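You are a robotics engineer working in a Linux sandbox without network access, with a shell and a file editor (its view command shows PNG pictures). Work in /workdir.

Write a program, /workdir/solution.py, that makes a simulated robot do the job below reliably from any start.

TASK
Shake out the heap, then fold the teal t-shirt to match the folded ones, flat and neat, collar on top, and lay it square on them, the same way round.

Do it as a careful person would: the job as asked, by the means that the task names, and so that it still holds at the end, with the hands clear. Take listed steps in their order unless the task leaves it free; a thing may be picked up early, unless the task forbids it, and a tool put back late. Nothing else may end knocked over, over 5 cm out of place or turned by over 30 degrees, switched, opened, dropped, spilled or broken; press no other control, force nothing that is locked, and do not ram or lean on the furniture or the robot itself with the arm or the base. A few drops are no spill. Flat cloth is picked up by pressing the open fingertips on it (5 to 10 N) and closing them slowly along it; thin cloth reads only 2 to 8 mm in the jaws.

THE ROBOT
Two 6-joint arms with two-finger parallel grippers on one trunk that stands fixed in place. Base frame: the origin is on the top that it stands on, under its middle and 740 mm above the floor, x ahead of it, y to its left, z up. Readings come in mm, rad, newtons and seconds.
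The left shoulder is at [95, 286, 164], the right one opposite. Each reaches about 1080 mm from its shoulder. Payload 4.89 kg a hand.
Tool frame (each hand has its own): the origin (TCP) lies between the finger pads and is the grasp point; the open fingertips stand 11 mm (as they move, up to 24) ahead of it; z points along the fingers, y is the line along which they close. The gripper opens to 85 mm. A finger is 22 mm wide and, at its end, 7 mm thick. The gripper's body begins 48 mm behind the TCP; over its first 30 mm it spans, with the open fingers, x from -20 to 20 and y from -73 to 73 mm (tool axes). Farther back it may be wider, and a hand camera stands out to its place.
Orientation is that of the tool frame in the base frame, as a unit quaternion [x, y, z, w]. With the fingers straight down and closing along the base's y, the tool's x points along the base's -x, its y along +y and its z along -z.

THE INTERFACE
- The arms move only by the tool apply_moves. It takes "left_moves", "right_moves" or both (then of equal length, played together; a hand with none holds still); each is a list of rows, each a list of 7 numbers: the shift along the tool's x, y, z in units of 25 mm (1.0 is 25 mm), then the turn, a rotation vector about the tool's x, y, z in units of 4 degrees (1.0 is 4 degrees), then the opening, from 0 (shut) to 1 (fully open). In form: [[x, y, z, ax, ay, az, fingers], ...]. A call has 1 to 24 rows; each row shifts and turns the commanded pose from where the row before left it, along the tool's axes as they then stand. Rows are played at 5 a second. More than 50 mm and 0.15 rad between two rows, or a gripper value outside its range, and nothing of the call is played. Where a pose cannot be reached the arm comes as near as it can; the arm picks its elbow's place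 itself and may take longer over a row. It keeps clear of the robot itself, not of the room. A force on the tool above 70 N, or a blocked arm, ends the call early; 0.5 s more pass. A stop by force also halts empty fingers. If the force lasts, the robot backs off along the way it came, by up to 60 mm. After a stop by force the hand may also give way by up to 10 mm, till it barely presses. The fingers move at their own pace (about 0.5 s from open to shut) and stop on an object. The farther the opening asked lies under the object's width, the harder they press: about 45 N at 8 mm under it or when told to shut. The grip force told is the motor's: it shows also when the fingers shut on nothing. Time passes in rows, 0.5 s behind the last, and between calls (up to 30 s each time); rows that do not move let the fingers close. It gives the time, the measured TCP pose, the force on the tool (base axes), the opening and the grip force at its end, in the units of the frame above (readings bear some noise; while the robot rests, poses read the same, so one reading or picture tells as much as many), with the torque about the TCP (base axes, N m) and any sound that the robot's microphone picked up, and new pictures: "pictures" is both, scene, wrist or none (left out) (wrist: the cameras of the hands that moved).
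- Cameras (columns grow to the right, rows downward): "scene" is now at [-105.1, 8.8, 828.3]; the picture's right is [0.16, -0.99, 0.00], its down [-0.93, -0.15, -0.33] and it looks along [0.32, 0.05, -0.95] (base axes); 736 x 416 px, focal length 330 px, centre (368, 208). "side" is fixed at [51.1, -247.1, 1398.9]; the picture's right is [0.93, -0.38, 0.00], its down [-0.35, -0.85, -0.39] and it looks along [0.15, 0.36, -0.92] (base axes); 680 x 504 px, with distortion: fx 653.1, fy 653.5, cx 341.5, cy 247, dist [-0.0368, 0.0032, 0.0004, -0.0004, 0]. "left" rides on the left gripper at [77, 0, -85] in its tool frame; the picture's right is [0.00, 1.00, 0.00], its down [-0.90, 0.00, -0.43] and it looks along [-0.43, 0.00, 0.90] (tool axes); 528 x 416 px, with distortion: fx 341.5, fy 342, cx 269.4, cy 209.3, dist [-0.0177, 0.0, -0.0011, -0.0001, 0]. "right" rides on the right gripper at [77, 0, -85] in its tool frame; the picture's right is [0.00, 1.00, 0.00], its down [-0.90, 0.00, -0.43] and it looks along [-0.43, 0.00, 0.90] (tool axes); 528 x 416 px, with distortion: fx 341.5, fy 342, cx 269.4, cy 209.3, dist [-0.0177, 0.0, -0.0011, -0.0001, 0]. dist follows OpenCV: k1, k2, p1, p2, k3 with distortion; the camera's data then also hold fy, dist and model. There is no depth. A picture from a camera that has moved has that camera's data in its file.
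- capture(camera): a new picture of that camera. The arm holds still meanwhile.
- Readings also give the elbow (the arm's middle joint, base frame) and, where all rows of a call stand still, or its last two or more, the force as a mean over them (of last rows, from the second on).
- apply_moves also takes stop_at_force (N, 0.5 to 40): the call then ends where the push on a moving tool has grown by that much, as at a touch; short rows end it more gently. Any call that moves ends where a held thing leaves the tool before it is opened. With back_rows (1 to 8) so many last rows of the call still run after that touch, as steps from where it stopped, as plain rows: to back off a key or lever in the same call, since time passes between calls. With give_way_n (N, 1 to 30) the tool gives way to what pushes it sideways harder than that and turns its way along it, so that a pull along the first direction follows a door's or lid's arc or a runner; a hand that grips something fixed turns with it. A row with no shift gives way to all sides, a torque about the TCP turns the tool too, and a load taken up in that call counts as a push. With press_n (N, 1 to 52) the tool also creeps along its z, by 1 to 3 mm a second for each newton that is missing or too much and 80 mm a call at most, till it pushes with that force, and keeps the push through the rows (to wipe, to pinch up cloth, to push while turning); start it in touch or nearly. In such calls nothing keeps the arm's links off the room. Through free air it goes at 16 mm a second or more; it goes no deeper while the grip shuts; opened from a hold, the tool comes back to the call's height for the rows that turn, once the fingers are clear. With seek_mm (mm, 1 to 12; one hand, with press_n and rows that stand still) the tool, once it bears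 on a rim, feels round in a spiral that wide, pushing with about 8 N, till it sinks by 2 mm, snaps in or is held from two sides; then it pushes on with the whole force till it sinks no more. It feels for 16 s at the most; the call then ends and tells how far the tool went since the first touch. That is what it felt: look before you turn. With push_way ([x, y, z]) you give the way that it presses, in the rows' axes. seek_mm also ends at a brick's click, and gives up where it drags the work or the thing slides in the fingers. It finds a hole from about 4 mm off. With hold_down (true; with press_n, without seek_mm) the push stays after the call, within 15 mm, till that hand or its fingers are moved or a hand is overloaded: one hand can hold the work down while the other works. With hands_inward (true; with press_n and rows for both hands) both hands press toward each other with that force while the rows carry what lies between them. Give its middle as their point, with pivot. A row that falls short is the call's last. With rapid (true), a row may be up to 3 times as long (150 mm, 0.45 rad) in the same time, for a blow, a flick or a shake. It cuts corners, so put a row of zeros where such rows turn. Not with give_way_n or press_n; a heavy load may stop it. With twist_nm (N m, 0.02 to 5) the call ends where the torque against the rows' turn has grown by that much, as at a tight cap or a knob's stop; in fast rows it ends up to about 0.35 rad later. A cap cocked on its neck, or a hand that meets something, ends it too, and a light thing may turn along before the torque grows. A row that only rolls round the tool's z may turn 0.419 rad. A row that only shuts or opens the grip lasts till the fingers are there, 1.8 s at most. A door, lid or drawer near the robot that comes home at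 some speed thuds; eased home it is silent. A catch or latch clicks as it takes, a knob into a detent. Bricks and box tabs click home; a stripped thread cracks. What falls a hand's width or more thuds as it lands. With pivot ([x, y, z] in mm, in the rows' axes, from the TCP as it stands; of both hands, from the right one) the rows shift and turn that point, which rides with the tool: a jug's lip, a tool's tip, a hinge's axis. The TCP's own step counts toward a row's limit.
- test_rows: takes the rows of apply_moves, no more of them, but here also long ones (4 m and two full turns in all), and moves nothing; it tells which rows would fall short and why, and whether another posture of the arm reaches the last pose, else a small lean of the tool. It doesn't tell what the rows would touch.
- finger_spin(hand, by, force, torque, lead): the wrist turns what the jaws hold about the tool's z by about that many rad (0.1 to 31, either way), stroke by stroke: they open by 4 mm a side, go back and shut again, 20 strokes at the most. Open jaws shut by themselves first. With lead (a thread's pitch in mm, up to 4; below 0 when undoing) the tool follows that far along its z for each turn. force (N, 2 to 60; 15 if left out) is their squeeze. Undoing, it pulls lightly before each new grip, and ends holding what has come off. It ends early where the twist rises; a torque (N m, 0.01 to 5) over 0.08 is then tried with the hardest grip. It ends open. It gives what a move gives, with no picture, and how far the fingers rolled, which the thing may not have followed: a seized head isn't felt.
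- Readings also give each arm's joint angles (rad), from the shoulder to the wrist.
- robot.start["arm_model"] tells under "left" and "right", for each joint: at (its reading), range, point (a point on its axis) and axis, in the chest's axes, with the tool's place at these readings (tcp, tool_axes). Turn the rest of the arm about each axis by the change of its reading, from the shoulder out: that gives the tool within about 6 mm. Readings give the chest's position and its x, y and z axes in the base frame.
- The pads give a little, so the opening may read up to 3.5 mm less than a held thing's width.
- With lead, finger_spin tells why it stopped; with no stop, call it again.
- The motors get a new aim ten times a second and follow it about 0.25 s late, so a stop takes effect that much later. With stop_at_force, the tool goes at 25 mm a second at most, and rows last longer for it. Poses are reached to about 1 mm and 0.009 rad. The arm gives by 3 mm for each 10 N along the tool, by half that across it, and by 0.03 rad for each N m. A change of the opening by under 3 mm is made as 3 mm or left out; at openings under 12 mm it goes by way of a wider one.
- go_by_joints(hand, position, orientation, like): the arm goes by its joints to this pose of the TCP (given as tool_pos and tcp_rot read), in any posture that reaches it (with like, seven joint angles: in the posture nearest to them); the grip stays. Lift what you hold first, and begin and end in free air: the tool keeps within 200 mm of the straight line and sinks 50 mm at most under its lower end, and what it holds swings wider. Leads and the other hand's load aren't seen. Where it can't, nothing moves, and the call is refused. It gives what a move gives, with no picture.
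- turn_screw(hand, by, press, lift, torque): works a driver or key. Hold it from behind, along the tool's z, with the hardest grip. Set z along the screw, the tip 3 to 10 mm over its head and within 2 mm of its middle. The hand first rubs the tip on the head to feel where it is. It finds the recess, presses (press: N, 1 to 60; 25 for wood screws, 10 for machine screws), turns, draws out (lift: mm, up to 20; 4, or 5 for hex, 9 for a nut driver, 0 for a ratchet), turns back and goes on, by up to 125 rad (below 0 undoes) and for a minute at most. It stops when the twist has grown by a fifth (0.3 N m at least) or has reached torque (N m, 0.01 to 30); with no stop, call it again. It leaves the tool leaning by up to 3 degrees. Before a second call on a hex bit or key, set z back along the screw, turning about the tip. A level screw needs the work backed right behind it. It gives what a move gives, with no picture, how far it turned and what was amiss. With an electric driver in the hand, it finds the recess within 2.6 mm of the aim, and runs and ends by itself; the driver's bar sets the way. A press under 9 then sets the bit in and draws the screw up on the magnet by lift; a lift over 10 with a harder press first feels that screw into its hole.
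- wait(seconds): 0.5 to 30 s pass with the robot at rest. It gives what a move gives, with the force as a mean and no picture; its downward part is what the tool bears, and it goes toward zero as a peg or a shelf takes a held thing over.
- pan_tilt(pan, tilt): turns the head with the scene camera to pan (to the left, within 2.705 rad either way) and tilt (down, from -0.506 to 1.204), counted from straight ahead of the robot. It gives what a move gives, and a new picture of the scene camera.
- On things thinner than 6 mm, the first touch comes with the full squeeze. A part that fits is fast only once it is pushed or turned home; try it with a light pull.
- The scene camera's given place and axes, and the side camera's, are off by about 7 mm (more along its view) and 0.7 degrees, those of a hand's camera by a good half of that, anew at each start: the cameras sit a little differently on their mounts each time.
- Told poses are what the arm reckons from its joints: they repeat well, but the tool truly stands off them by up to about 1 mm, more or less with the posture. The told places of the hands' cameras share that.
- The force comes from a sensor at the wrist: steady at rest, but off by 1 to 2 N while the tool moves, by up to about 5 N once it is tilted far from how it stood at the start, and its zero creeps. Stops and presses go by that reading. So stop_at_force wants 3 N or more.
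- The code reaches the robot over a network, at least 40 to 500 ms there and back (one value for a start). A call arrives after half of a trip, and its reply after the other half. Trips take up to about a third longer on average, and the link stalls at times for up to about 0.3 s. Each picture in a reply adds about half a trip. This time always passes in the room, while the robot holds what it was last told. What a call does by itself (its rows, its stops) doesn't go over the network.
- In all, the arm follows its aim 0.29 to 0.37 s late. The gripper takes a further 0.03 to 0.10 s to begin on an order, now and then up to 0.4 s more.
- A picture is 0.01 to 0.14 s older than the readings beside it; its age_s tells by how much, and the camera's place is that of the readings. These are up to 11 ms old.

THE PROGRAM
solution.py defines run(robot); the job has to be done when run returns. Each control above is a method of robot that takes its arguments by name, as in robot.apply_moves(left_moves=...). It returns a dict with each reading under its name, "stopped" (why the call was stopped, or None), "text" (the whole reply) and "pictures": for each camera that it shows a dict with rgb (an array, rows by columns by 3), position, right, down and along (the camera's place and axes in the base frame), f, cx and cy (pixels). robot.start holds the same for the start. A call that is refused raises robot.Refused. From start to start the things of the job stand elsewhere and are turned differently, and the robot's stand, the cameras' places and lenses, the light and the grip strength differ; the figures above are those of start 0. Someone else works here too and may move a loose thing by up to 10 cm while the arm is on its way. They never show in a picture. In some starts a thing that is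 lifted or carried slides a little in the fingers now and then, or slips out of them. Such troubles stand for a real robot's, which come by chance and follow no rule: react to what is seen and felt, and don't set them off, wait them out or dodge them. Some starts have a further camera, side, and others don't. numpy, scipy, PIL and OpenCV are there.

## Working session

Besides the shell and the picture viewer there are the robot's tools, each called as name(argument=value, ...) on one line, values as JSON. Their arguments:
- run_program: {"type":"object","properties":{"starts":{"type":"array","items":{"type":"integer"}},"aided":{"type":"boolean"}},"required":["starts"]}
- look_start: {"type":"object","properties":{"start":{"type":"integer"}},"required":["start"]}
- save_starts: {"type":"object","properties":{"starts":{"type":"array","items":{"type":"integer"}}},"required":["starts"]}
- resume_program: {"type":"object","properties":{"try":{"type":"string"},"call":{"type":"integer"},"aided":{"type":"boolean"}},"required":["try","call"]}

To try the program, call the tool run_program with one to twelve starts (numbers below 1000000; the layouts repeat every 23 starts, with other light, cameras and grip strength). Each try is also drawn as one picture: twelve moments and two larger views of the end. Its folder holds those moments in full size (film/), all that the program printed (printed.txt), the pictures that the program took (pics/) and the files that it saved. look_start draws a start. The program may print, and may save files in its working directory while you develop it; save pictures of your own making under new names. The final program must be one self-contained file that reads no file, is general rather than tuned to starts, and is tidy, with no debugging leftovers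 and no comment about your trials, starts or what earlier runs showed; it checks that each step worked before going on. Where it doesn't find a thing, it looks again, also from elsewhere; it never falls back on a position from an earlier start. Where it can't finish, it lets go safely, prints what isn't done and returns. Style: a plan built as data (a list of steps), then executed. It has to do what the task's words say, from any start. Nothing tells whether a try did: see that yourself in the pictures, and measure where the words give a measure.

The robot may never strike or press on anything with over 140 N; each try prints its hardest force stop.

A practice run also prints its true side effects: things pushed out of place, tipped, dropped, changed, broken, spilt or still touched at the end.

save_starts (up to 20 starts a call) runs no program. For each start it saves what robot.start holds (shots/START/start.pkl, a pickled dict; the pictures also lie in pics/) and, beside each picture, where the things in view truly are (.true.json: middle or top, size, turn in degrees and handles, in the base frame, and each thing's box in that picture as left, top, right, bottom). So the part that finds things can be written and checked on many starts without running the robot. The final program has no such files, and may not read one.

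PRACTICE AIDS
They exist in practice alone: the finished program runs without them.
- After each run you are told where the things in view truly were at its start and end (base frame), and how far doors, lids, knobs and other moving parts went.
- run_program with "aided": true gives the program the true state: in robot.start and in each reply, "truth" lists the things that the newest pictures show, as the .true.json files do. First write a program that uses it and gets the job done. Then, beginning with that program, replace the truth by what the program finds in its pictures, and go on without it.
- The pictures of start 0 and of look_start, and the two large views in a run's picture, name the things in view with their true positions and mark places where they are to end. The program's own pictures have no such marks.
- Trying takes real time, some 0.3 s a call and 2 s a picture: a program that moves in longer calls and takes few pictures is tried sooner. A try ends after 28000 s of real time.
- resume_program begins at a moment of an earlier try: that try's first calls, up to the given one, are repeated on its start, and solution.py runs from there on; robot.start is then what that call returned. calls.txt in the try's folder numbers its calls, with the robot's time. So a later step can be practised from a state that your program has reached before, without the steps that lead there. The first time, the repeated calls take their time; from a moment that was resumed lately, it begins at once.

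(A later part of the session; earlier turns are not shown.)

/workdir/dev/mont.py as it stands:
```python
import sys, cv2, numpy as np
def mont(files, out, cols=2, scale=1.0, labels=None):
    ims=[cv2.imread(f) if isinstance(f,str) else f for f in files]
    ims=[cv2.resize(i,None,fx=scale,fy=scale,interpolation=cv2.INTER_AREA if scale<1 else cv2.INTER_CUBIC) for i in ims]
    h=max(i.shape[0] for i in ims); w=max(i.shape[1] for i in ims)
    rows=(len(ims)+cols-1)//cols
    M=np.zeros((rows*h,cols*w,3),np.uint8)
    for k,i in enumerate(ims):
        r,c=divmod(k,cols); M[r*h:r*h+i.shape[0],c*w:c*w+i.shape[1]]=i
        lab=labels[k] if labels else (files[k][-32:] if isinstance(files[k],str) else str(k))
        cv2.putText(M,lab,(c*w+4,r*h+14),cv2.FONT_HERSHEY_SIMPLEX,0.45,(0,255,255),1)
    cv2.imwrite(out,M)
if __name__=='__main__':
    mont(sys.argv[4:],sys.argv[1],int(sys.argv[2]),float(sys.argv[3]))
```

```bash
cd /workdir; sed -n 295,315p src/j_job.py; cat dev/dbg.py dev/tail.py; ls dev; cat dev/x1.py
```

```text
            self.squeeze(poses)
        self.lay_line(legs(poses, 1))

    def hang_by_tip(self):
        """Shakes the shirt out from the tip that hung lowest, so that it lies with two opposite corners at its ends."""
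        sight = self.see()
        for tip in sight.tips(sight.line @ heading(self.lowest), 5):
            pinch = pinch_at(sight.grip_at(tip), sight.yaw_at(tip))
            turns = self.site.pinch_turns(pinch.tip[:2], pinch.yaw, TURNS_ROUND)
            poses = turns and self.site.plan([trail_way(self.trail, pinch)], [turns])[1]
            if poses:
                self.hung, self.toil, self.lays = Hung("one tip"), 0, 0
                return self.lay_line(self.pinch(poses))
        raise Spoilt("no tip of the shirt can be taken")

    def neck_in(self, sight):
        """The index of the neck on the outline, or None where the shoulders do not show."""
        printed = find_print(sight.view, sight.cloth)
        expected, due = printed and printed(HALF_EDGE[0]), self.hung.by == "hem" or self.hung.frame is self.bed
        if due and not printed:
            along, across = self.hung.frame.local(sight.line).T

import time as _time, pickle as _pickle, os as _os, re as _re, sys as _sys
_T0 = _time.time(); _LOG = open("log.txt", "w"); _N = [0]
START = int(_re.findall(r"start(\d+)", _os.getcwd() + "start11")[0])
def log(*a):
    _print(*[np.round(x, 1).tolist() if isinstance(x, np.ndarray) else round(x, 2) if isinstance(x, float) else x for x in a], file=_LOG, flush=True)
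_print = print
def print(*a): log("!!", *a); _print(*a)
_call = Arms.call
def _fr(f): return None if f is None else (*f.origin.tolist(), f.angle)
def _logged(self, control, **arguments):
    r = _call(self, control, **arguments); _N[0] += 1
    f = _sys._getframe(1); names = []
    while f and f.f_code.co_name != "run":
        if f.f_code.co_name not in ("send", "play", "<module>", "picture", "<dictcomp>", "<listcomp>", "<lambda>", "go", "view", "wrapped"): names.append(f.f_code.co_name)
        f = f.f_back
    s = f"#{_N[0]} t={r['clock']:.1f} real={_time.time()-_T0:.0f} cpu={_time.process_time():.0f} {arguments.get('camera','')} {'<'.join(names)}"
    if control != "capture":
        for h in HANDS:
            if h + "_moves" in arguments or control == "wait":
                s += f" | {h[0]} {np.round(self.tip(h)).astype(int).tolist()} F{r[h+'_ft_force']} w{r[h+'_width']}"
    if r["stopped"]: s += " STOP " + r["stopped"][:70]
    for l in r.get("text", "").splitlines():
        if "out of reach" in l: s += " SHORT " + l[:10] + l[l.find("(row"):]
    if "SHORT" in s or (r["stopped"] and "stop_at_force" not in arguments): s += f" Q {self.joints('left').round(2).tolist()} {self.joints('right').round(2).tolist()}"
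    log(s)
    for c, p in (r.get("pictures") or {}).items():
        site = getattr(self, "site", None)
        _pickle.dump(dict(p, names=names, frames={k: _fr(getattr(self, k, None)) for k in ("lane", "bed", "shirt", "trail")}, pile=site and _fr(site.pile),
                          state={k: v for k, v in r.items() if k not in ("pictures", "text")}), open(f"p{_N[0]:03d}_{c}.pkl", "wb"))
    t = truth(r)
    if t and r.get("pictures"): log("     truth", t["own_corners"], "neck", t["neck"], "open", t["lies_open"], "top", t["top_z"])
    return r
Arms.call = _logged
def truth(r, name="teal t-shirt"):
    T = r.get("truth") or []
    for t in (T if isinstance(T, list) else T["things"]):
        if t["name"] == name: return t

def _watch(owner, name, show):
    inner = owner[name] if isinstance(owner, dict) else getattr(owner, name)
    def wrapped(*a, **k):
        r = inner(*a, **k); log("    ", name, show(r, *a)); return r
    owner.__setitem__(name, wrapped) if isinstance(owner, dict) else setattr(owner, name, wrapped)
_watch(globals(), "find_neck", lambda r, line, e=None: f"{line[r[0]].round()} misfit {r[1]:.1f} expected {e is not None and e.round()} area {cv2.contourArea(line.astype(np.float32))/1e3:.0f}")
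_watch(globals(), "choose_bed", lambda r, site: r and (r.origin, round(np.degrees(r.angle))))
_watch(globals(), "choose_trail", lambda r, *a: r and (r.origin, round(np.degrees(r.angle))))
_watch(globals(), "choose_lane", lambda r, site: r and (r.origin, round(np.degrees(r.angle))))
_watch(globals(), "plan_lift", lambda r, site, take, *a: (take.grips.round().tolist(), r and (r[0] and list(r[0]), True)))
_watch(globals(), "find_hem", lambda r, line, f: f"{line[r[1]].round()} misfit {r[0]:.1f} half {r[2]}")
_watch(globals(), "fit_box", lambda r, *a: f"{r[0].origin.round()} {np.degrees(r[0].angle):.0f} size {(2*r[1]).round()} out {r[2].max():.0f} in {r[2].min():.0f}")
_watch(globals(), "measure_pile", lambda r, *a: r and (r.origin.round().tolist(), round(np.degrees(r.angle), 1)))
_watch(Job, "flatness", lambda r, *a: np.round(r, 3).tolist())
_watch(Job, "neatness", lambda r, *a: np.round(r, 2).tolist())
_watch(Job, "hang", lambda r, *a: round(r))
_watch(Job, "spread_once", lambda r, job, *a: f"hung {job.hung.by} {job.hung.half and round(job.hung.half)} toil {job.toil}")
_watch(Job, "survey", lambda r, job, *a: f"home {job.home.origin.round()} aside {job.aside.round()} offset {job.home.local(job.aside).round()}")
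_watch(Job, "move_board", lambda r, job, goal, *a: f"goal {goal.round()} now {job.site.pile.origin.round()} {np.degrees(job.site.pile.angle):.1f} home {np.degrees(job.home.angle):.1f}")

_run = run
def run(robot):
    try:
        _run(robot)
    except Exception:
        import traceback
        log(traceback.format_exc()); print("EXC", traceback.format_exc().strip().splitlines()[-1])
a.png
b.png
base.py
caps.py
data.py
dbg.py
e1.py
e10.py
e2.py
e3.py
e4.py
e5.py
e6.py
e7.py
e8.py
e9.py
kin.py
lib.py
mk.sh
mock.py
mont.py
o0.png
o1.png
old1
old2
old3
old4
oshow.py
planshow.py
r1.py
replay.py
res.py
show.py
t1.py
t10.py
t11.py
t12.py
t13.py
t14.py
t15.py
t2.py
t3.py
t4.py
t5.py
t6.py
t7.py
t8.py
t9.py
tail.py
util.py
v.py
v2.py
v3.py
v4.py
v5.py
v6.py
wshow.py
x1.py
x_base.py
x_fold.py
def run(robot):
    w = Worker(robot); hand = "right"; t = truth(robot.start)
    mid = np.array(t["middle"][:2]) if "middle" in t else np.array([288.0, -47.0])
    spots = [np.array(c[:2]) + 14 * unit(mid - c[:2]) for c in t["own_corners"] if c[2] < 3]
    axes = fingers_down(0.0)
    widths = np.linspace(42, 12.5, 5) / 85
    Z = [0] * 6
    kinds = {"A": [[Z + [widths[0]]] + [Z + [x] for x in widths] + [Z + [0]]],
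             "C": [[[0.02 * (-1) ** i, 0, 0, 0, 0, 0, x] for i, x in enumerate([widths[0], *widths, 0])]],
             "E": [[Z + [widths[0]]] + [Z + [x] for x in widths], [Z + [0]]],
             "F": [[Z + [x] for x in (widths[0], 31 / 85, 20 / 85)] + [Z + [0]]],
             "G": [[Z + [widths[0]], Z + [0]]],
             "H": [[Z + [widths[0]]] + [Z + [x] for x in widths] + [[0.02, 0, 0, 0, 0, 0, 0]]]}
    names = list(kinds); names = names[START % 6:] + names[:START % 6]
    for i, k in enumerate(names):
        down = (at(spots[i % len(spots)], 3.0) - TIP_AHEAD * axes[:, 2], axes)
        w.go({hand: [(down[0] + 60 * UP, axes), down]}, opening={hand: 42 / 85})
        t0, f0, ts = w.now["clock"], w.force(hand)[2], []
        for j, rows in enumerate(kinds[k]):
            w.send({hand: rows}, **({} if j else {"press_n": 7.0})); ts.append(round(w.now["clock"] - t0, 1))
        log("RES", k, ts, f0, w.force(hand)[2], w.tip(hand)[2], w.width(hand))
        log("TXT", w.now["text"][:300].replace("\n", " / "))
        w.go({hand: [(down[0] + 60 * UP, axes)]}, opening={hand: 42 / 85})
```

```bash
cd /workdir; for d in runs/023_*; do echo "== $d"; grep -E "spread_once hung|^!!|flatness|neatness \[|fit_box" $d/log.txt | cut -c1-170; done | head -330
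```

```text
== runs/023_start139
     spread_once hung far tips 263 toil 3
     spread_once hung hem 173 toil 4
     spread_once hung shoulders 146 toil 5
     spread_once hung far tips 223 toil 8
     spread_once hung near tips 169 toil 11
     spread_once hung shoulders 148 toil 12
     spread_once hung far tips 263 toil 15
!! spread it out: the shirt is still tangled
!! shake out the heap: the cloth is not in the fingers
!! shake out the heap: stopped in row 4 (right hand): the held thing left the tool; the commanded pose is now the measured one
!! shake it out from a tip: the cloth is not in the fingers
     spread_once hung far tips 245 toil 3
     spread_once hung near tips 139 toil 6
     spread_once hung far tips 210 toil 9
!! spread it out: the shirt is still tangled
     spread_once hung far tips 284 toil 3
     spread_once hung far tips 256 toil 6
     spread_once hung hem 174 toil 7
     spread_once hung shoulders 136 toil 8
     spread_once hung far tips 208 toil 11
     spread_once hung near tips 178 toil 14
     spread_once hung shoulders 148 toil 15
!! spread it out: the shirt is still tangled
!! Not done: shake out the heap; push the pile aside if room is short; shake it out from a tip; spread it out; lay it face down; check that it lies flat; fold the right s
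== runs/023_start140
     spread_once hung far tips 272 toil 3
     spread_once hung shoulders 127 toil 4
     spread_once hung hem 159 toil 5
     flatness [7.256, 3.848, 6.246, 0.005, 219.507]
!! check that it lies flat: a sleeve is rolled in
     flatness [4.841, 3.432, 28.464, 0.004, 235.649]
!! check that it lies flat: the shirt does not lie flat and face down
     flatness [8.142, 4.516, 53.135, 0.008, 229.601]
!! check that it lies flat: the shirt does not lie flat and face down
     spread_once hung shoulders 196 toil 9
     spread_once hung hem 168 toil 10
     spread_once hung far tips 224 toil 13
     spread_once hung near tips 171 toil 16
!! spread it out: the shirt is still tangled
     spread_once hung far tips 270 toil 3
     spread_once hung far tips 256 toil 6
     spread_once hung hem 162 toil 7
     spread_once hung shoulders 144 toil 8
     spread_once hung far tips 247 toil 11
     spread_once hung near tips 165 toil 14
     spread_once hung far tips 242 toil 17
!! spread it out: the shirt is still tangled
!! Not done: shake out the heap; push the pile aside if room is short; shake it out from a tip; spread it out; lay it face down; check that it lies flat; fold the right s
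== runs/023_start141
     spread_once hung far tips 265 toil 3
     spread_once hung far tips 209 toil 6
     spread_once hung shoulders 140 toil 7
     spread_once hung far tips 254 toil 10
     spread_once hung near tips 192 toil 13
     spread_once hung shoulders 154 toil 14
     spread_once hung hem 171 toil 15
!! spread it out: the shirt is still tangled
     spread_once hung far tips 267 toil 3
     spread_once hung far tips 257 toil 6
     spread_once hung hem 170 toil 7
     spread_once hung shoulders 143 toil 8
!! spread it out: the cloth is not in the fingers
!! Not done: spread it out; lay it face down; check that it lies flat; fold the right side in; fold the left side in; fold it in half; lay it on the pile; check it on the
== runs/023_start143
     spread_once hung far tips 257 toil 3
     spread_once hung near tips 149 toil 6
     spread_once hung shoulders 121 toil 7
     spread_once hung far tips 199 toil 10
     spread_once hung near tips 214 toil 13
     spread_once hung hem 159 toil 14
     flatness [8.545, 5.783, 10.542, 0.016, 170.482]
     fit_box [ 270. -195.] -17 size [460. 213.] out 27 in -25
!! fold it in half: the shirt is not folded square
     spread_once hung far tips 272 toil 3
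     spread_once hung hem 174 toil 4
     flatness [8.654, 4.279, 14.822, 0.011, 173.336]
     fit_box [ 269. -201.] -18 size [459. 210.] out 20 in -22
!! Not done: lay it on the pile; check it on the pile; push the pile back
== runs/023_start144
     spread_once hung far tips 273 toil 3
     spread_once hung hem 180 toil 4
     spread_once hung far tips 238 toil 7
     spread_once hung near tips 137 toil 10
     spread_once hung far tips 195 toil 13
     spread_once hung hem 153 toil 14
     spread_once hung far tips 219 toil 17
!! spread it out: the shirt is still tangled
     spread_once hung far tips 259 toil 3
!! spread it out: the cloth is not in the fingers
     spread_once hung far tips 221 toil 9
     spread_once hung near tips 129 toil 12
!! spread it out: the shirt is still tangled
!! Not done: spread it out; lay it face down; check that it lies flat; fold the right side in; fold the left side in; fold it in half; lay it on the pile; check it on the
== runs/023_start145
     spread_once hung far tips 260 toil 3
     spread_once hung near tips 147 toil 6
     spread_once hung far tips 259 toil 9
     spread_once hung near tips 190 toil 12
     spread_once hung far tips 232 toil 15
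!! spread it out: the shirt is still tangled
     spread_once hung far tips 271 toil 3
     spread_once hung far tips 191 toil 6
     spread_once hung near tips 231 toil 9
     spread_once hung hem 174 toil 10
     flatness [5.139, 5.677, 15.882, 0.007, 219.536]
!! check that it lies flat: a sleeve is rolled in
!! Not done: check that it lies flat; fold the right side in; fold the left side in; fold it in half; lay it on the pile; check it on the pile; push the pile back
== runs/023_start147
     spread_once hung far tips 269 toil 3
     spread_once hung far tips 241 toil 6
     spread_once hung near tips 182 toil 9
     spread_once hung hem 173 toil 10
     spread_once hung shoulders 147 toil 11
     spread_once hung far tips 270 toil 14
     spread_once hung far tips 213 toil 17
!! spread it out: the shirt is still tangled
     spread_once hung far tips 239 toil 3
     spread_once hung near tips 191 toil 6
     spread_once hung far tips 240 toil 9
     spread_once hung hem 176 toil 10
     spread_once hung shoulders 151 toil 11
!! spread it out: no free way for the arms
!! Not done: spread it out; lay it face down; check that it lies flat; fold the right side in; fold the left side in; fold it in half; lay it on the pile; check it on the
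== runs/023_start148
     spread_once hung far tips 270 toil 3
     spread_once hung far tips 253 toil 6
     spread_once hung hem 163 toil 7
     flatness [5.138, 2.769, 13.562, 0.009, 223.583]
     fit_box [260.  83.] -48 size [462. 211.] out 10 in -12
     fit_box [350. -17.] -50 size [219. 212.] out 10 in -15
     fit_box [401. 484.] 342 size [224. 219.] out 9 in -11
     neatness [-111.07, 2.78, -0.01, 8.21, 8.74]
== runs/023_start152
     spread_once hung far tips 264 toil 3
     spread_once hung near tips 156 toil 6
     spread_once hung far tips 221 toil 9
     spread_once hung near tips 146 toil 12
     spread_once hung far tips 239 toil 15
!! spread it out: the shirt is still tangled
     spread_once hung far tips 254 toil 3
     spread_once hung near tips 161 toil 6
     spread_once hung far tips 242 toil 9
     spread_once hung hem 188 toil 10
     spread_once hung shoulders 147 toil 11
     spread_once hung hem 139 toil 12
     spread_once hung far tips 254 toil 15
!! spread it out: the shirt is still tangled
!! Not done: shake out the heap; push the pile aside if room is short; shake it out from a tip; spread it out; lay it face down; check that it lies flat; fold the right s
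== runs/023_start153
     spread_once hung far tips 252 toil 3
     spread_once hung near tips 150 toil 6
     spread_once hung far tips 214 toil 9
!! spread it out: the shirt is still tangled
     spread_once hung far tips 255 toil 3
     spread_once hung near tips 194 toil 6
     spread_once hung far tips 231 toil 9
     spread_once hung near tips 191 toil 12
     spread_once hung far tips 236 toil 15
!! spread it out: the shirt is still tangled
     spread_once hung far tips 246 toil 3
     spread_once hung near tips 157 toil 6
     spread_once hung far tips 212 toil 9
     spread_once hung near tips 189 toil 12
     spread_once hung far tips 222 toil 15
!! spread it out: the shirt is still tangled
!! Not done: shake out the heap; push the pile aside if room is short; shake it out from a tip; spread it out; lay it face down; check that it lies flat; fold the right s
== runs/023_start155
     spread_once hung far tips 258 toil 3
     spread_once hung shoulders 144 toil 4
     spread_once hung far tips 133 toil 5
     spread_once hung near tips 227 toil 8
     spread_once hung far tips 272 toil 11
     spread_once hung shoulders 147 toil 12
     spread_once hung far tips 250 toil 15
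!! spread it out: the shirt is still tangled
     spread_once hung far tips 251 toil 3
     spread_once hung hem 176 toil 4
     flatness [3.194, 2.665, 7.325, 0.002, 191.918]
!! check that it lies flat: a sleeve is rolled in
!! Not done: check that it lies flat; fold the right side in; fold the left side in; fold it in half; lay it on the pile; check it on the pile; push the pile back
== runs/023_start160
     spread_once hung far tips 273 toil 3
     spread_once hung far tips 252 toil 6
     spread_once hung hem 171 toil 7
     flatness [17.816, 11.679, 11.983, 0.097, 194.412]
!! check that it lies flat: the shirt does not lie flat and face down
     flatness [4.398, 3.53, 3.967, 0.027, 239.954]
!! fold the right side in: an arm fell short
!! fold the right side in: an arm fell short
!! fold the right side in: the arms have no room to take the cloth there
     spread_once hung far tips 238 toil 3
     spread_once hung near tips 147 toil 6
     spread_once hung far tips 219 toil 9
!! spread it out: the shirt is still tangled
     spread_once hung far tips 269 toil 3
     spread_once hung far tips 226 toil 6
     spread_once hung near tips 147 toil 9
     spread_once hung far tips 219 toil 12
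     spread_once hung near tips 163 toil 15
!! spread it out: the shirt is still tangled
!! Not done: shake out the heap; push the pile aside if room is short; shake it out from a tip; spread it out; lay it face down; check that it lies flat; fold the right s
```

```bash
cd /workdir; cat dev/v3.py; cat dev/lib.py; cat dev/mock.py | head -150
```

```text
# usage: v3.py cols scale rundirs... : each look at the loose shirt with the grips then taken
exec(open('/workdir/dev/lib.py').read())
import os,re
cols,scale=int(sys.argv[1]),float(sys.argv[2]); ims=[];labs=[]; HALF=int(os.environ.get('HALF',300)); SKIP=int(os.environ.get('SKIP',0))
def fr(t): return None if t is None else Frame(t[:2],t[2])
for pat in sys.argv[3:]:
  for d in sorted(glob.glob(pat if pat[0]=='/' else '/workdir/runs/'+pat),key=lambda d:(d.split('start')[0],int(d.split('start')[1]))):
    n0=len(ims); log=open(d+'/log.txt').read().splitlines(); shots=[]; cur=None
    for l in log:
        m=re.match(r'#(\d+) t=([\d.]+) real=\d+ cpu=\d+ (\w*) (\S*)(.*)',l)
        if not m: continue
        if m[3] in('left','right') and re.search('see<(shake|lay_flat|check_flat|lift_heap|hang_by|spread_out)',m[4]):
            if cur is None or cur['grips'] or cur['n']<int(m[1])-2: cur=dict(n=int(m[1]),cam=m[3],grips=[],by='',t=m[2]); shots.append(cur)
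        elif cur and re.match('pinch<|squeeze<|grip<lift_heap',m[4]):
            for h,x,y,z,w in re.findall(r'\| (\w) \[(-?\d+), (-?\d+), (-?\d+)\] F\[.*?\] w([\d.]+)',m[5]):
                if float(w)<25 and int(z)<60 and re.search('shake|lay_flat|lift_heap|hang_by|spread_out',m[4]): cur['grips'].append((h,int(x),int(y),float(w))); cur['by']=m[4].split('<')[-1]
    for s in shots[SKIP:]:
        f=d+'/p%03d_%s.pkl'%(s['n'],s['cam']); p=pickle.load(open(f,'rb')); F={k:fr(v) for k,v in p['frames'].items()}; pile=fr(p['pile'])
        v=load(f,4.); im=v.rgb[...,::-1].copy(); m=blobs(solid(v)&~filled(pile(CORNERS*(PILE_HALF+20))))[0]; L=outline(m); pr=find_print(v,m); i,sc=find_neck(L,pr and pr(HALF_EDGE[0])); lab=f'{"P" if pr else "-"}{sc:.1f}'
        cv2.circle(im,tuple(px(L[i]).tolist()),3,(255,255,255),-1)
        for h,x,y,w in s['grips']: cv2.circle(im,tuple(px([x,y]).tolist()),8,(0,255,0) if h=='l' else (0,140,255),2 if w>1 else 1)
        T=p['state'].get('truth') or []
        for t in (T if isinstance(T,list) else T['things']):
            if t['name']=='teal t-shirt':
                for j,P in enumerate(t['own_corners']+[t['neck']]): cv2.drawMarker(im,tuple(px(P).tolist()),[(0,0,255),(0,0,255),(0,255,255),(0,255,255),(255,0,255)][j],cv2.MARKER_CROSS,11,2)
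        C=Frame((GRID[m].min(0)+GRID[m].max(0))/2,0)
        a=np.arange(HALF,-HALF,-2/scale); c=((C(np.stack(np.meshgrid(a,a,indexing='ij'),-1))-CORNER)/CELL).astype(np.float32)
        ims.append(cv2.remap(im,c[...,1],c[...,0],cv2.INTER_AREA)); labs.append(d.split('start')[1]+'#%d %s %s'%(s['n'],s['by'][:3],lab))
    while len(ims)%cols: ims.append(np.zeros((9,9,3),np.uint8)); labs.append('')
mont(ims,'/workdir/dev/a.png',cols,1,labs)
import glob,sys,pickle,json
sys.path.insert(0,'/workdir/dev')
exec(''.join(open(f).read() for f in sorted(glob.glob('/workdir/src/[a-y]_*.py'))))
PILES = {0: (539.0, 343.0, 25.0), 1: (312.0, 255.0, 102.0), 2: (428.0, 330.0, 32.0), 3: (432.0, 304.0, 36.0), 4: (279.0, 285.0, 88.0), 5: (193.0, 215.0, 87.0), 6: (168.0, -214.0, -101.0), 7: (459.0, 195.0, 27.0), 8: (516.0, 322.0, 38.0), 9: (521.0, 280.0, 58.0), 10: (334.0, 252.0, 72.0), 11: (391.0, 395.0, 98.0), 12: (320.0, 317.0, 77.0), 13: (359.0, 317.0, 79.0), 14: (311.0, 369.0, 66.0), 15: (435.0, 225.0, 52.0), 16: (356.0, 333.0, 96.0), 17: (433.0, 185.0, 43.0), 18: (310.0, 472.0, 111.0), 19: (483.0, 198.0, 49.0), 20: (370.0, 362.0, 115.0), 21: (345.0, 370.0, 66.0), 22: (182.0, -212.0, -98.0)}
def pile_of(n): x,y,a=PILES[n%23]; return Frame((x,y),np.radians(a-90))
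from mont import mont
class _R: pass
def load(f,z=4.0):
    p=pickle.load(open(f,'rb')); r=_R(); r.start=p['state']; return View(p,robot_cover(Hands(r),f.split('_')[-1][:-4],p),z)
def px(P): return np.round((np.asarray(P)[...,:2]-CORNER)[...,::-1]/CELL).astype(np.int32)
def draw(im,P,col=(0,0,255),closed=True): cv2.polylines(im,[px(P)],closed,col,1)
def crop(im,x0,x1,y0,y1):
    (a,b),(c,d)=px([[x0,y0],[x1,y1]]); return im[max(b,0):d,max(a,0):c][::-1,::-1].copy()
def edge(im,m,col): cv2.drawContours(im,cv2.findContours(m.astype(np.uint8),cv2.RETR_LIST,cv2.CHAIN_APPROX_NONE)[0],-1,col,1)
def site_of(n):
    import os
    f=f'/workdir/runs/014_start{n}/p002_scene.pkl'
    if os.path.exists(f): v=load(f,0.)
    else:
        s=pickle.load(open(f'/workdir/shots/{n}/start.pkl','rb')); r=_R(); r.start=s; p=s['pictures']['scene']; v=View(p,robot_cover(Hands(r),'scene',p),0.)
    return v,find_table(v),pile_of(n)
def dataset(pat=''):
    import re
    un=lambda b:np.unpackbits(b)[:GRID.shape[0]*GRID.shape[1]].reshape(GRID.shape[:2])>0
    for key,d in pickle.load(open('/tmp/data.pkl','rb')).items():
        if d is None or not re.search(pat,key): continue
        v=View.__new__(View); v.__dict__.update(d['view']); v.rgb=cv2.imdecode(v.rgb,1)
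        for k in ('teal','purple','wood','seen'): setattr(v,k,un(getattr(v,k)))
        yield key,v,un(d['cloth']),d['truth']
"""Stand-in for the robot with painted pictures: checks control flow and that calls are well formed."""
import os, runpy, time
exec(open('/workdir/dev/lib.py').read())
def texture(f):
    v=load(f); m=max(blobs(solid(v)),key=lambda b:area(b&(norm(GRID-[380,-60])<200))); return v.rgb,m
class Mock:
    class Refused(Exception): pass
    def __init__(s, n):
        s.start=pickle.load(open(f'/workdir/shots/{n}/start.pkl','rb')); s.st=dict(s.start); s.eyes=Eyes(s)
        v,table,s.pile=site_of(n); s.bg=np.where((table>0)[...,None],np.uint8([170,125,80]),np.uint8([130,125,125]))
        m=solid(v)&~filled(s.pile(CORNERS*(PILE_HALF+45)))&(table>0); s.cloth=[(blobs(m)[0],(50,125,125))]
        s.D=texture('/workdir/runs/012_start14/p025_right.pkl'); s.sides=set(); s.cam=dict(s.start['pictures']['scene']); s.cpu=time.process_time()
    def out(s,**k): return {**s.st,'pictures':{},'stopped':None,**k}
    def frames(s):
        f=sys._getframe(); d={}
        while f: d.setdefault(f.f_code.co_name,f.f_locals); f=f.f_back
        return d
    def released(s):
        d=s.frames(); job=d['run']['job']; T=(50,125,125)
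        if 'lay_line' in d:
            F=job.trail; s.cloth=[(filled(F([[-235,0],[-100,50],[100,70],[235,0],[0,-60]]))&(job.site.posts>0),T)]
        elif 'spread_once' in d:
            F=Frame(job.lane([-35,0]),job.lane.angle); m=filled(F(EDGE*[1,1])); P=F.local(GRID); m&=(P[...,0]>-130)&(job.site.posts>0)
            s.cloth=[(m,T)]+([(filled(F(GEM+[GEM_AT,0])),(120,70,170))] if int(os.environ.get('UP',1)) else [])
        elif 'lay_flat' in d: s.F=Frame(job.bed.origin+[4,-6],job.bed.angle+.03); s.sides=set(); s.cloth=[(filled(s.F(EDGE)),T)]
        elif 'fold_side' in d:
            s.sides.add(d['fold_side']['side']); E=EDGE.copy(); E[:,1]=np.clip(E[:,1],-107 if -1 in s.sides else -999,107 if 1 in s.sides else 999); s.cloth=[(filled(s.F(E)),T)]
        elif 'fold_half' in d: s.cloth=[(filled(s.F(CORNERS*[117,107]+[117,0])),T)]
        elif 'stack' in d: s.cloth=[]
    def apply_moves(s,**k):
        lim=3 if k.get('rapid') else 1; opened=False; pushing='push' in s.frames() and 'stop_at_force' in k; part=0.45 if 'stop_at_force' in k and not pushing else 1
        for h in HANDS:
            rows=k.get(h+'_moves')
            if not rows: continue
            assert len(rows)<=24
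            p0=p=np.array(s.st[h+'_tool_pos'],float); R=Rotation.from_quat(s.st[h+'_tcp_rot']).as_matrix()
            for r in rows:
                r=np.array(r); assert norm(r[:3])*25<=50*lim and np.radians(norm(r[3:6])*4)<=0.15*lim and 0<=r[6]<=1, r
                p=p+R@r[:3]*25*part; R=R@spin(np.radians(r[3:6]*4)*part)
            q=inverse(h,p,R)[0]; opened|=s.st[h+'_width']<10 and rows[-1][6]>0
            s.st.update({h+'_tool_pos':p.tolist(),h+'_tcp_rot':Rotation.from_matrix(R).as_quat().tolist(),h+'_joint angles':np.insert(q,2,0).tolist(),h+'_width':max(4.5,85*rows[-1][6])})
            n=len(rows)
            if pushing and k['stop_at_force']==30:
                mv=(p-p0)[:2]; s.pile=Frame(s.pile.origin+mv*(1-19/norm(mv)),s.pile.angle+0.03)
        s.st['clock']+=0.7+0.2*n
        if opened: s.released()
        return s.out(stopped='force' if 'stop_at_force' in k and not pushing else None)
    def render(s,cam):
        d=s.frames()
        top=s.bg.copy()
        for m,c in s.cloth: top[m]=c[m] if np.ndim(c)==3 else c
        pile=np.zeros_like(top); pile[filled(s.pile(CORNERS*PILE_HALF))]=(50,125,125); pile[filled(s.pile(GEM*[-1,1]+[35,0]))]=(120,70,170)
        h,w=cam['rgb'].shape[:2]; u,v=np.meshgrid(np.arange(w),np.arange(h)); cam={**cam,'dist':[0.]*5,'fy':cam['f']}
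        ray=np.asarray(cam['along'])+((u-cam['cx'])/cam['f'])[...,None]*cam['right']+((v-cam['cy'])/cam['f'])[...,None]*cam['down']
        def at_z(im,z):
            P=cam['position']+ray*((z-cam['position'][2])/np.minimum(ray[...,2],-1e-3))[...,None]; c=((P[...,:2]-CORNER)/CELL).astype(np.float32)
            return cv2.remap(im,c[...,1],c[...,0],cv2.INTER_NEAREST)
        a,b=at_z(top,4),at_z(pile,45); cam['rgb']=np.where(b.any(-1,keepdims=True),b,a); return cam
    def capture(s,camera):
        m=s.eyes.mounts[camera]; p=np.array(s.st[camera+'_tool_pos']); R=Rotation.from_quat(s.st[camera+'_tcp_rot']).as_matrix()
        return s.out(pictures={camera:s.render({**m,'position':p+R@m['position'],**{k:R@m[k] for k in ('right','down','along')}})})
    def pan_tilt(s,pan,tilt):
        s.st['clock']+=1.4; a=np.array([np.cos(pan)*np.cos(tilt),np.sin(pan)*np.cos(tilt),-np.sin(tilt)]); r=np.array([np.sin(pan),-np.cos(pan),0])
        return s.out(pictures={'scene':s.render({**s.cam,'position':np.array(s.cam['position']),'along':a,'right':r,'down':np.cross(a,r)})})
    def wait(s,seconds): s.st['clock']+=seconds; return s.out()
if __name__=='__main__':
  for n in map(int,sys.argv[1:]):
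    d=f'/tmp/mock/m_start{n}'; os.system(f'rm -rf {d}'); os.makedirs(d); os.chdir(d); t=time.process_time(); M=Mock(n)
    runpy.run_path('/workdir/solution.py')['run'](M)
    print('==',n,'clock %.0f cpu %.0f'%(M.st['clock'],time.process_time()-t),flush=True)
```

```bash
cd /workdir; SKIP=2 python3 dev/v3.py 9 0.7 023_start139 023_start140 023_start141 2>&1 | tail -3
```

```text
(no output)
```

View /workdir/dev/a.png

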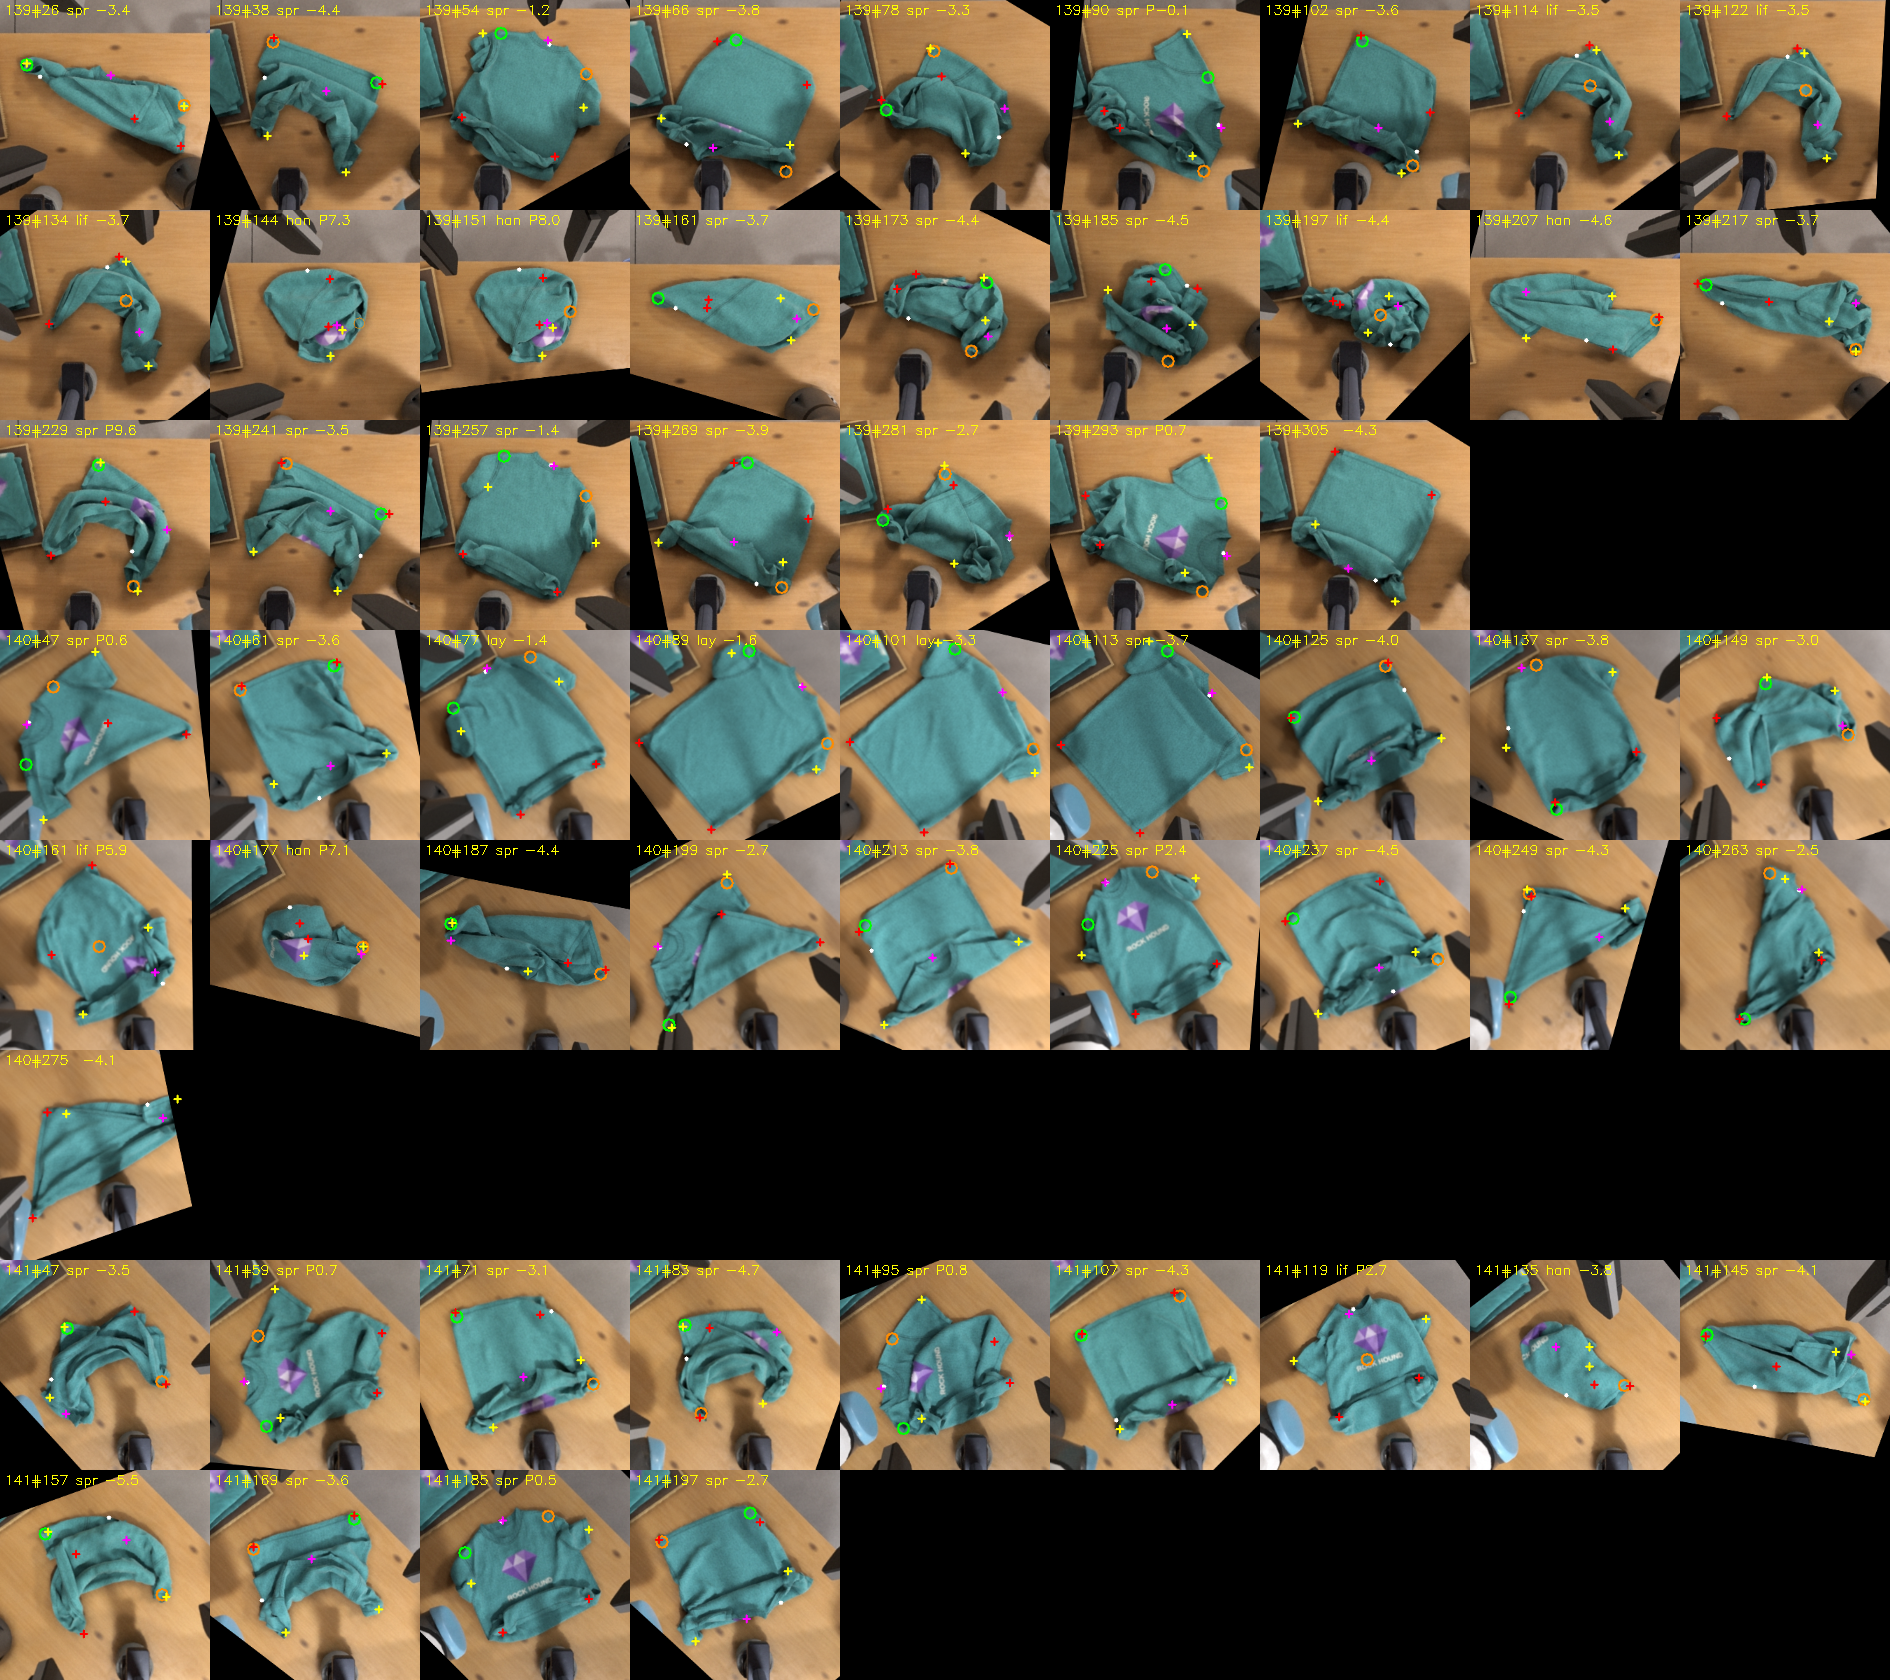

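```bash
cd /workdir; SKIP=2 python3 dev/v3.py 9 0.7 023_start143 023_start144 023_start145 023_start147 2>&1 | tail -3; cp dev/a.png dev/b.png;  SKIP=2 python3 dev/v3.py 9 0.7 023_start152 023_start153 023_start155 023_start160 2>&1 | tail -3
```

```text
(no output)
```

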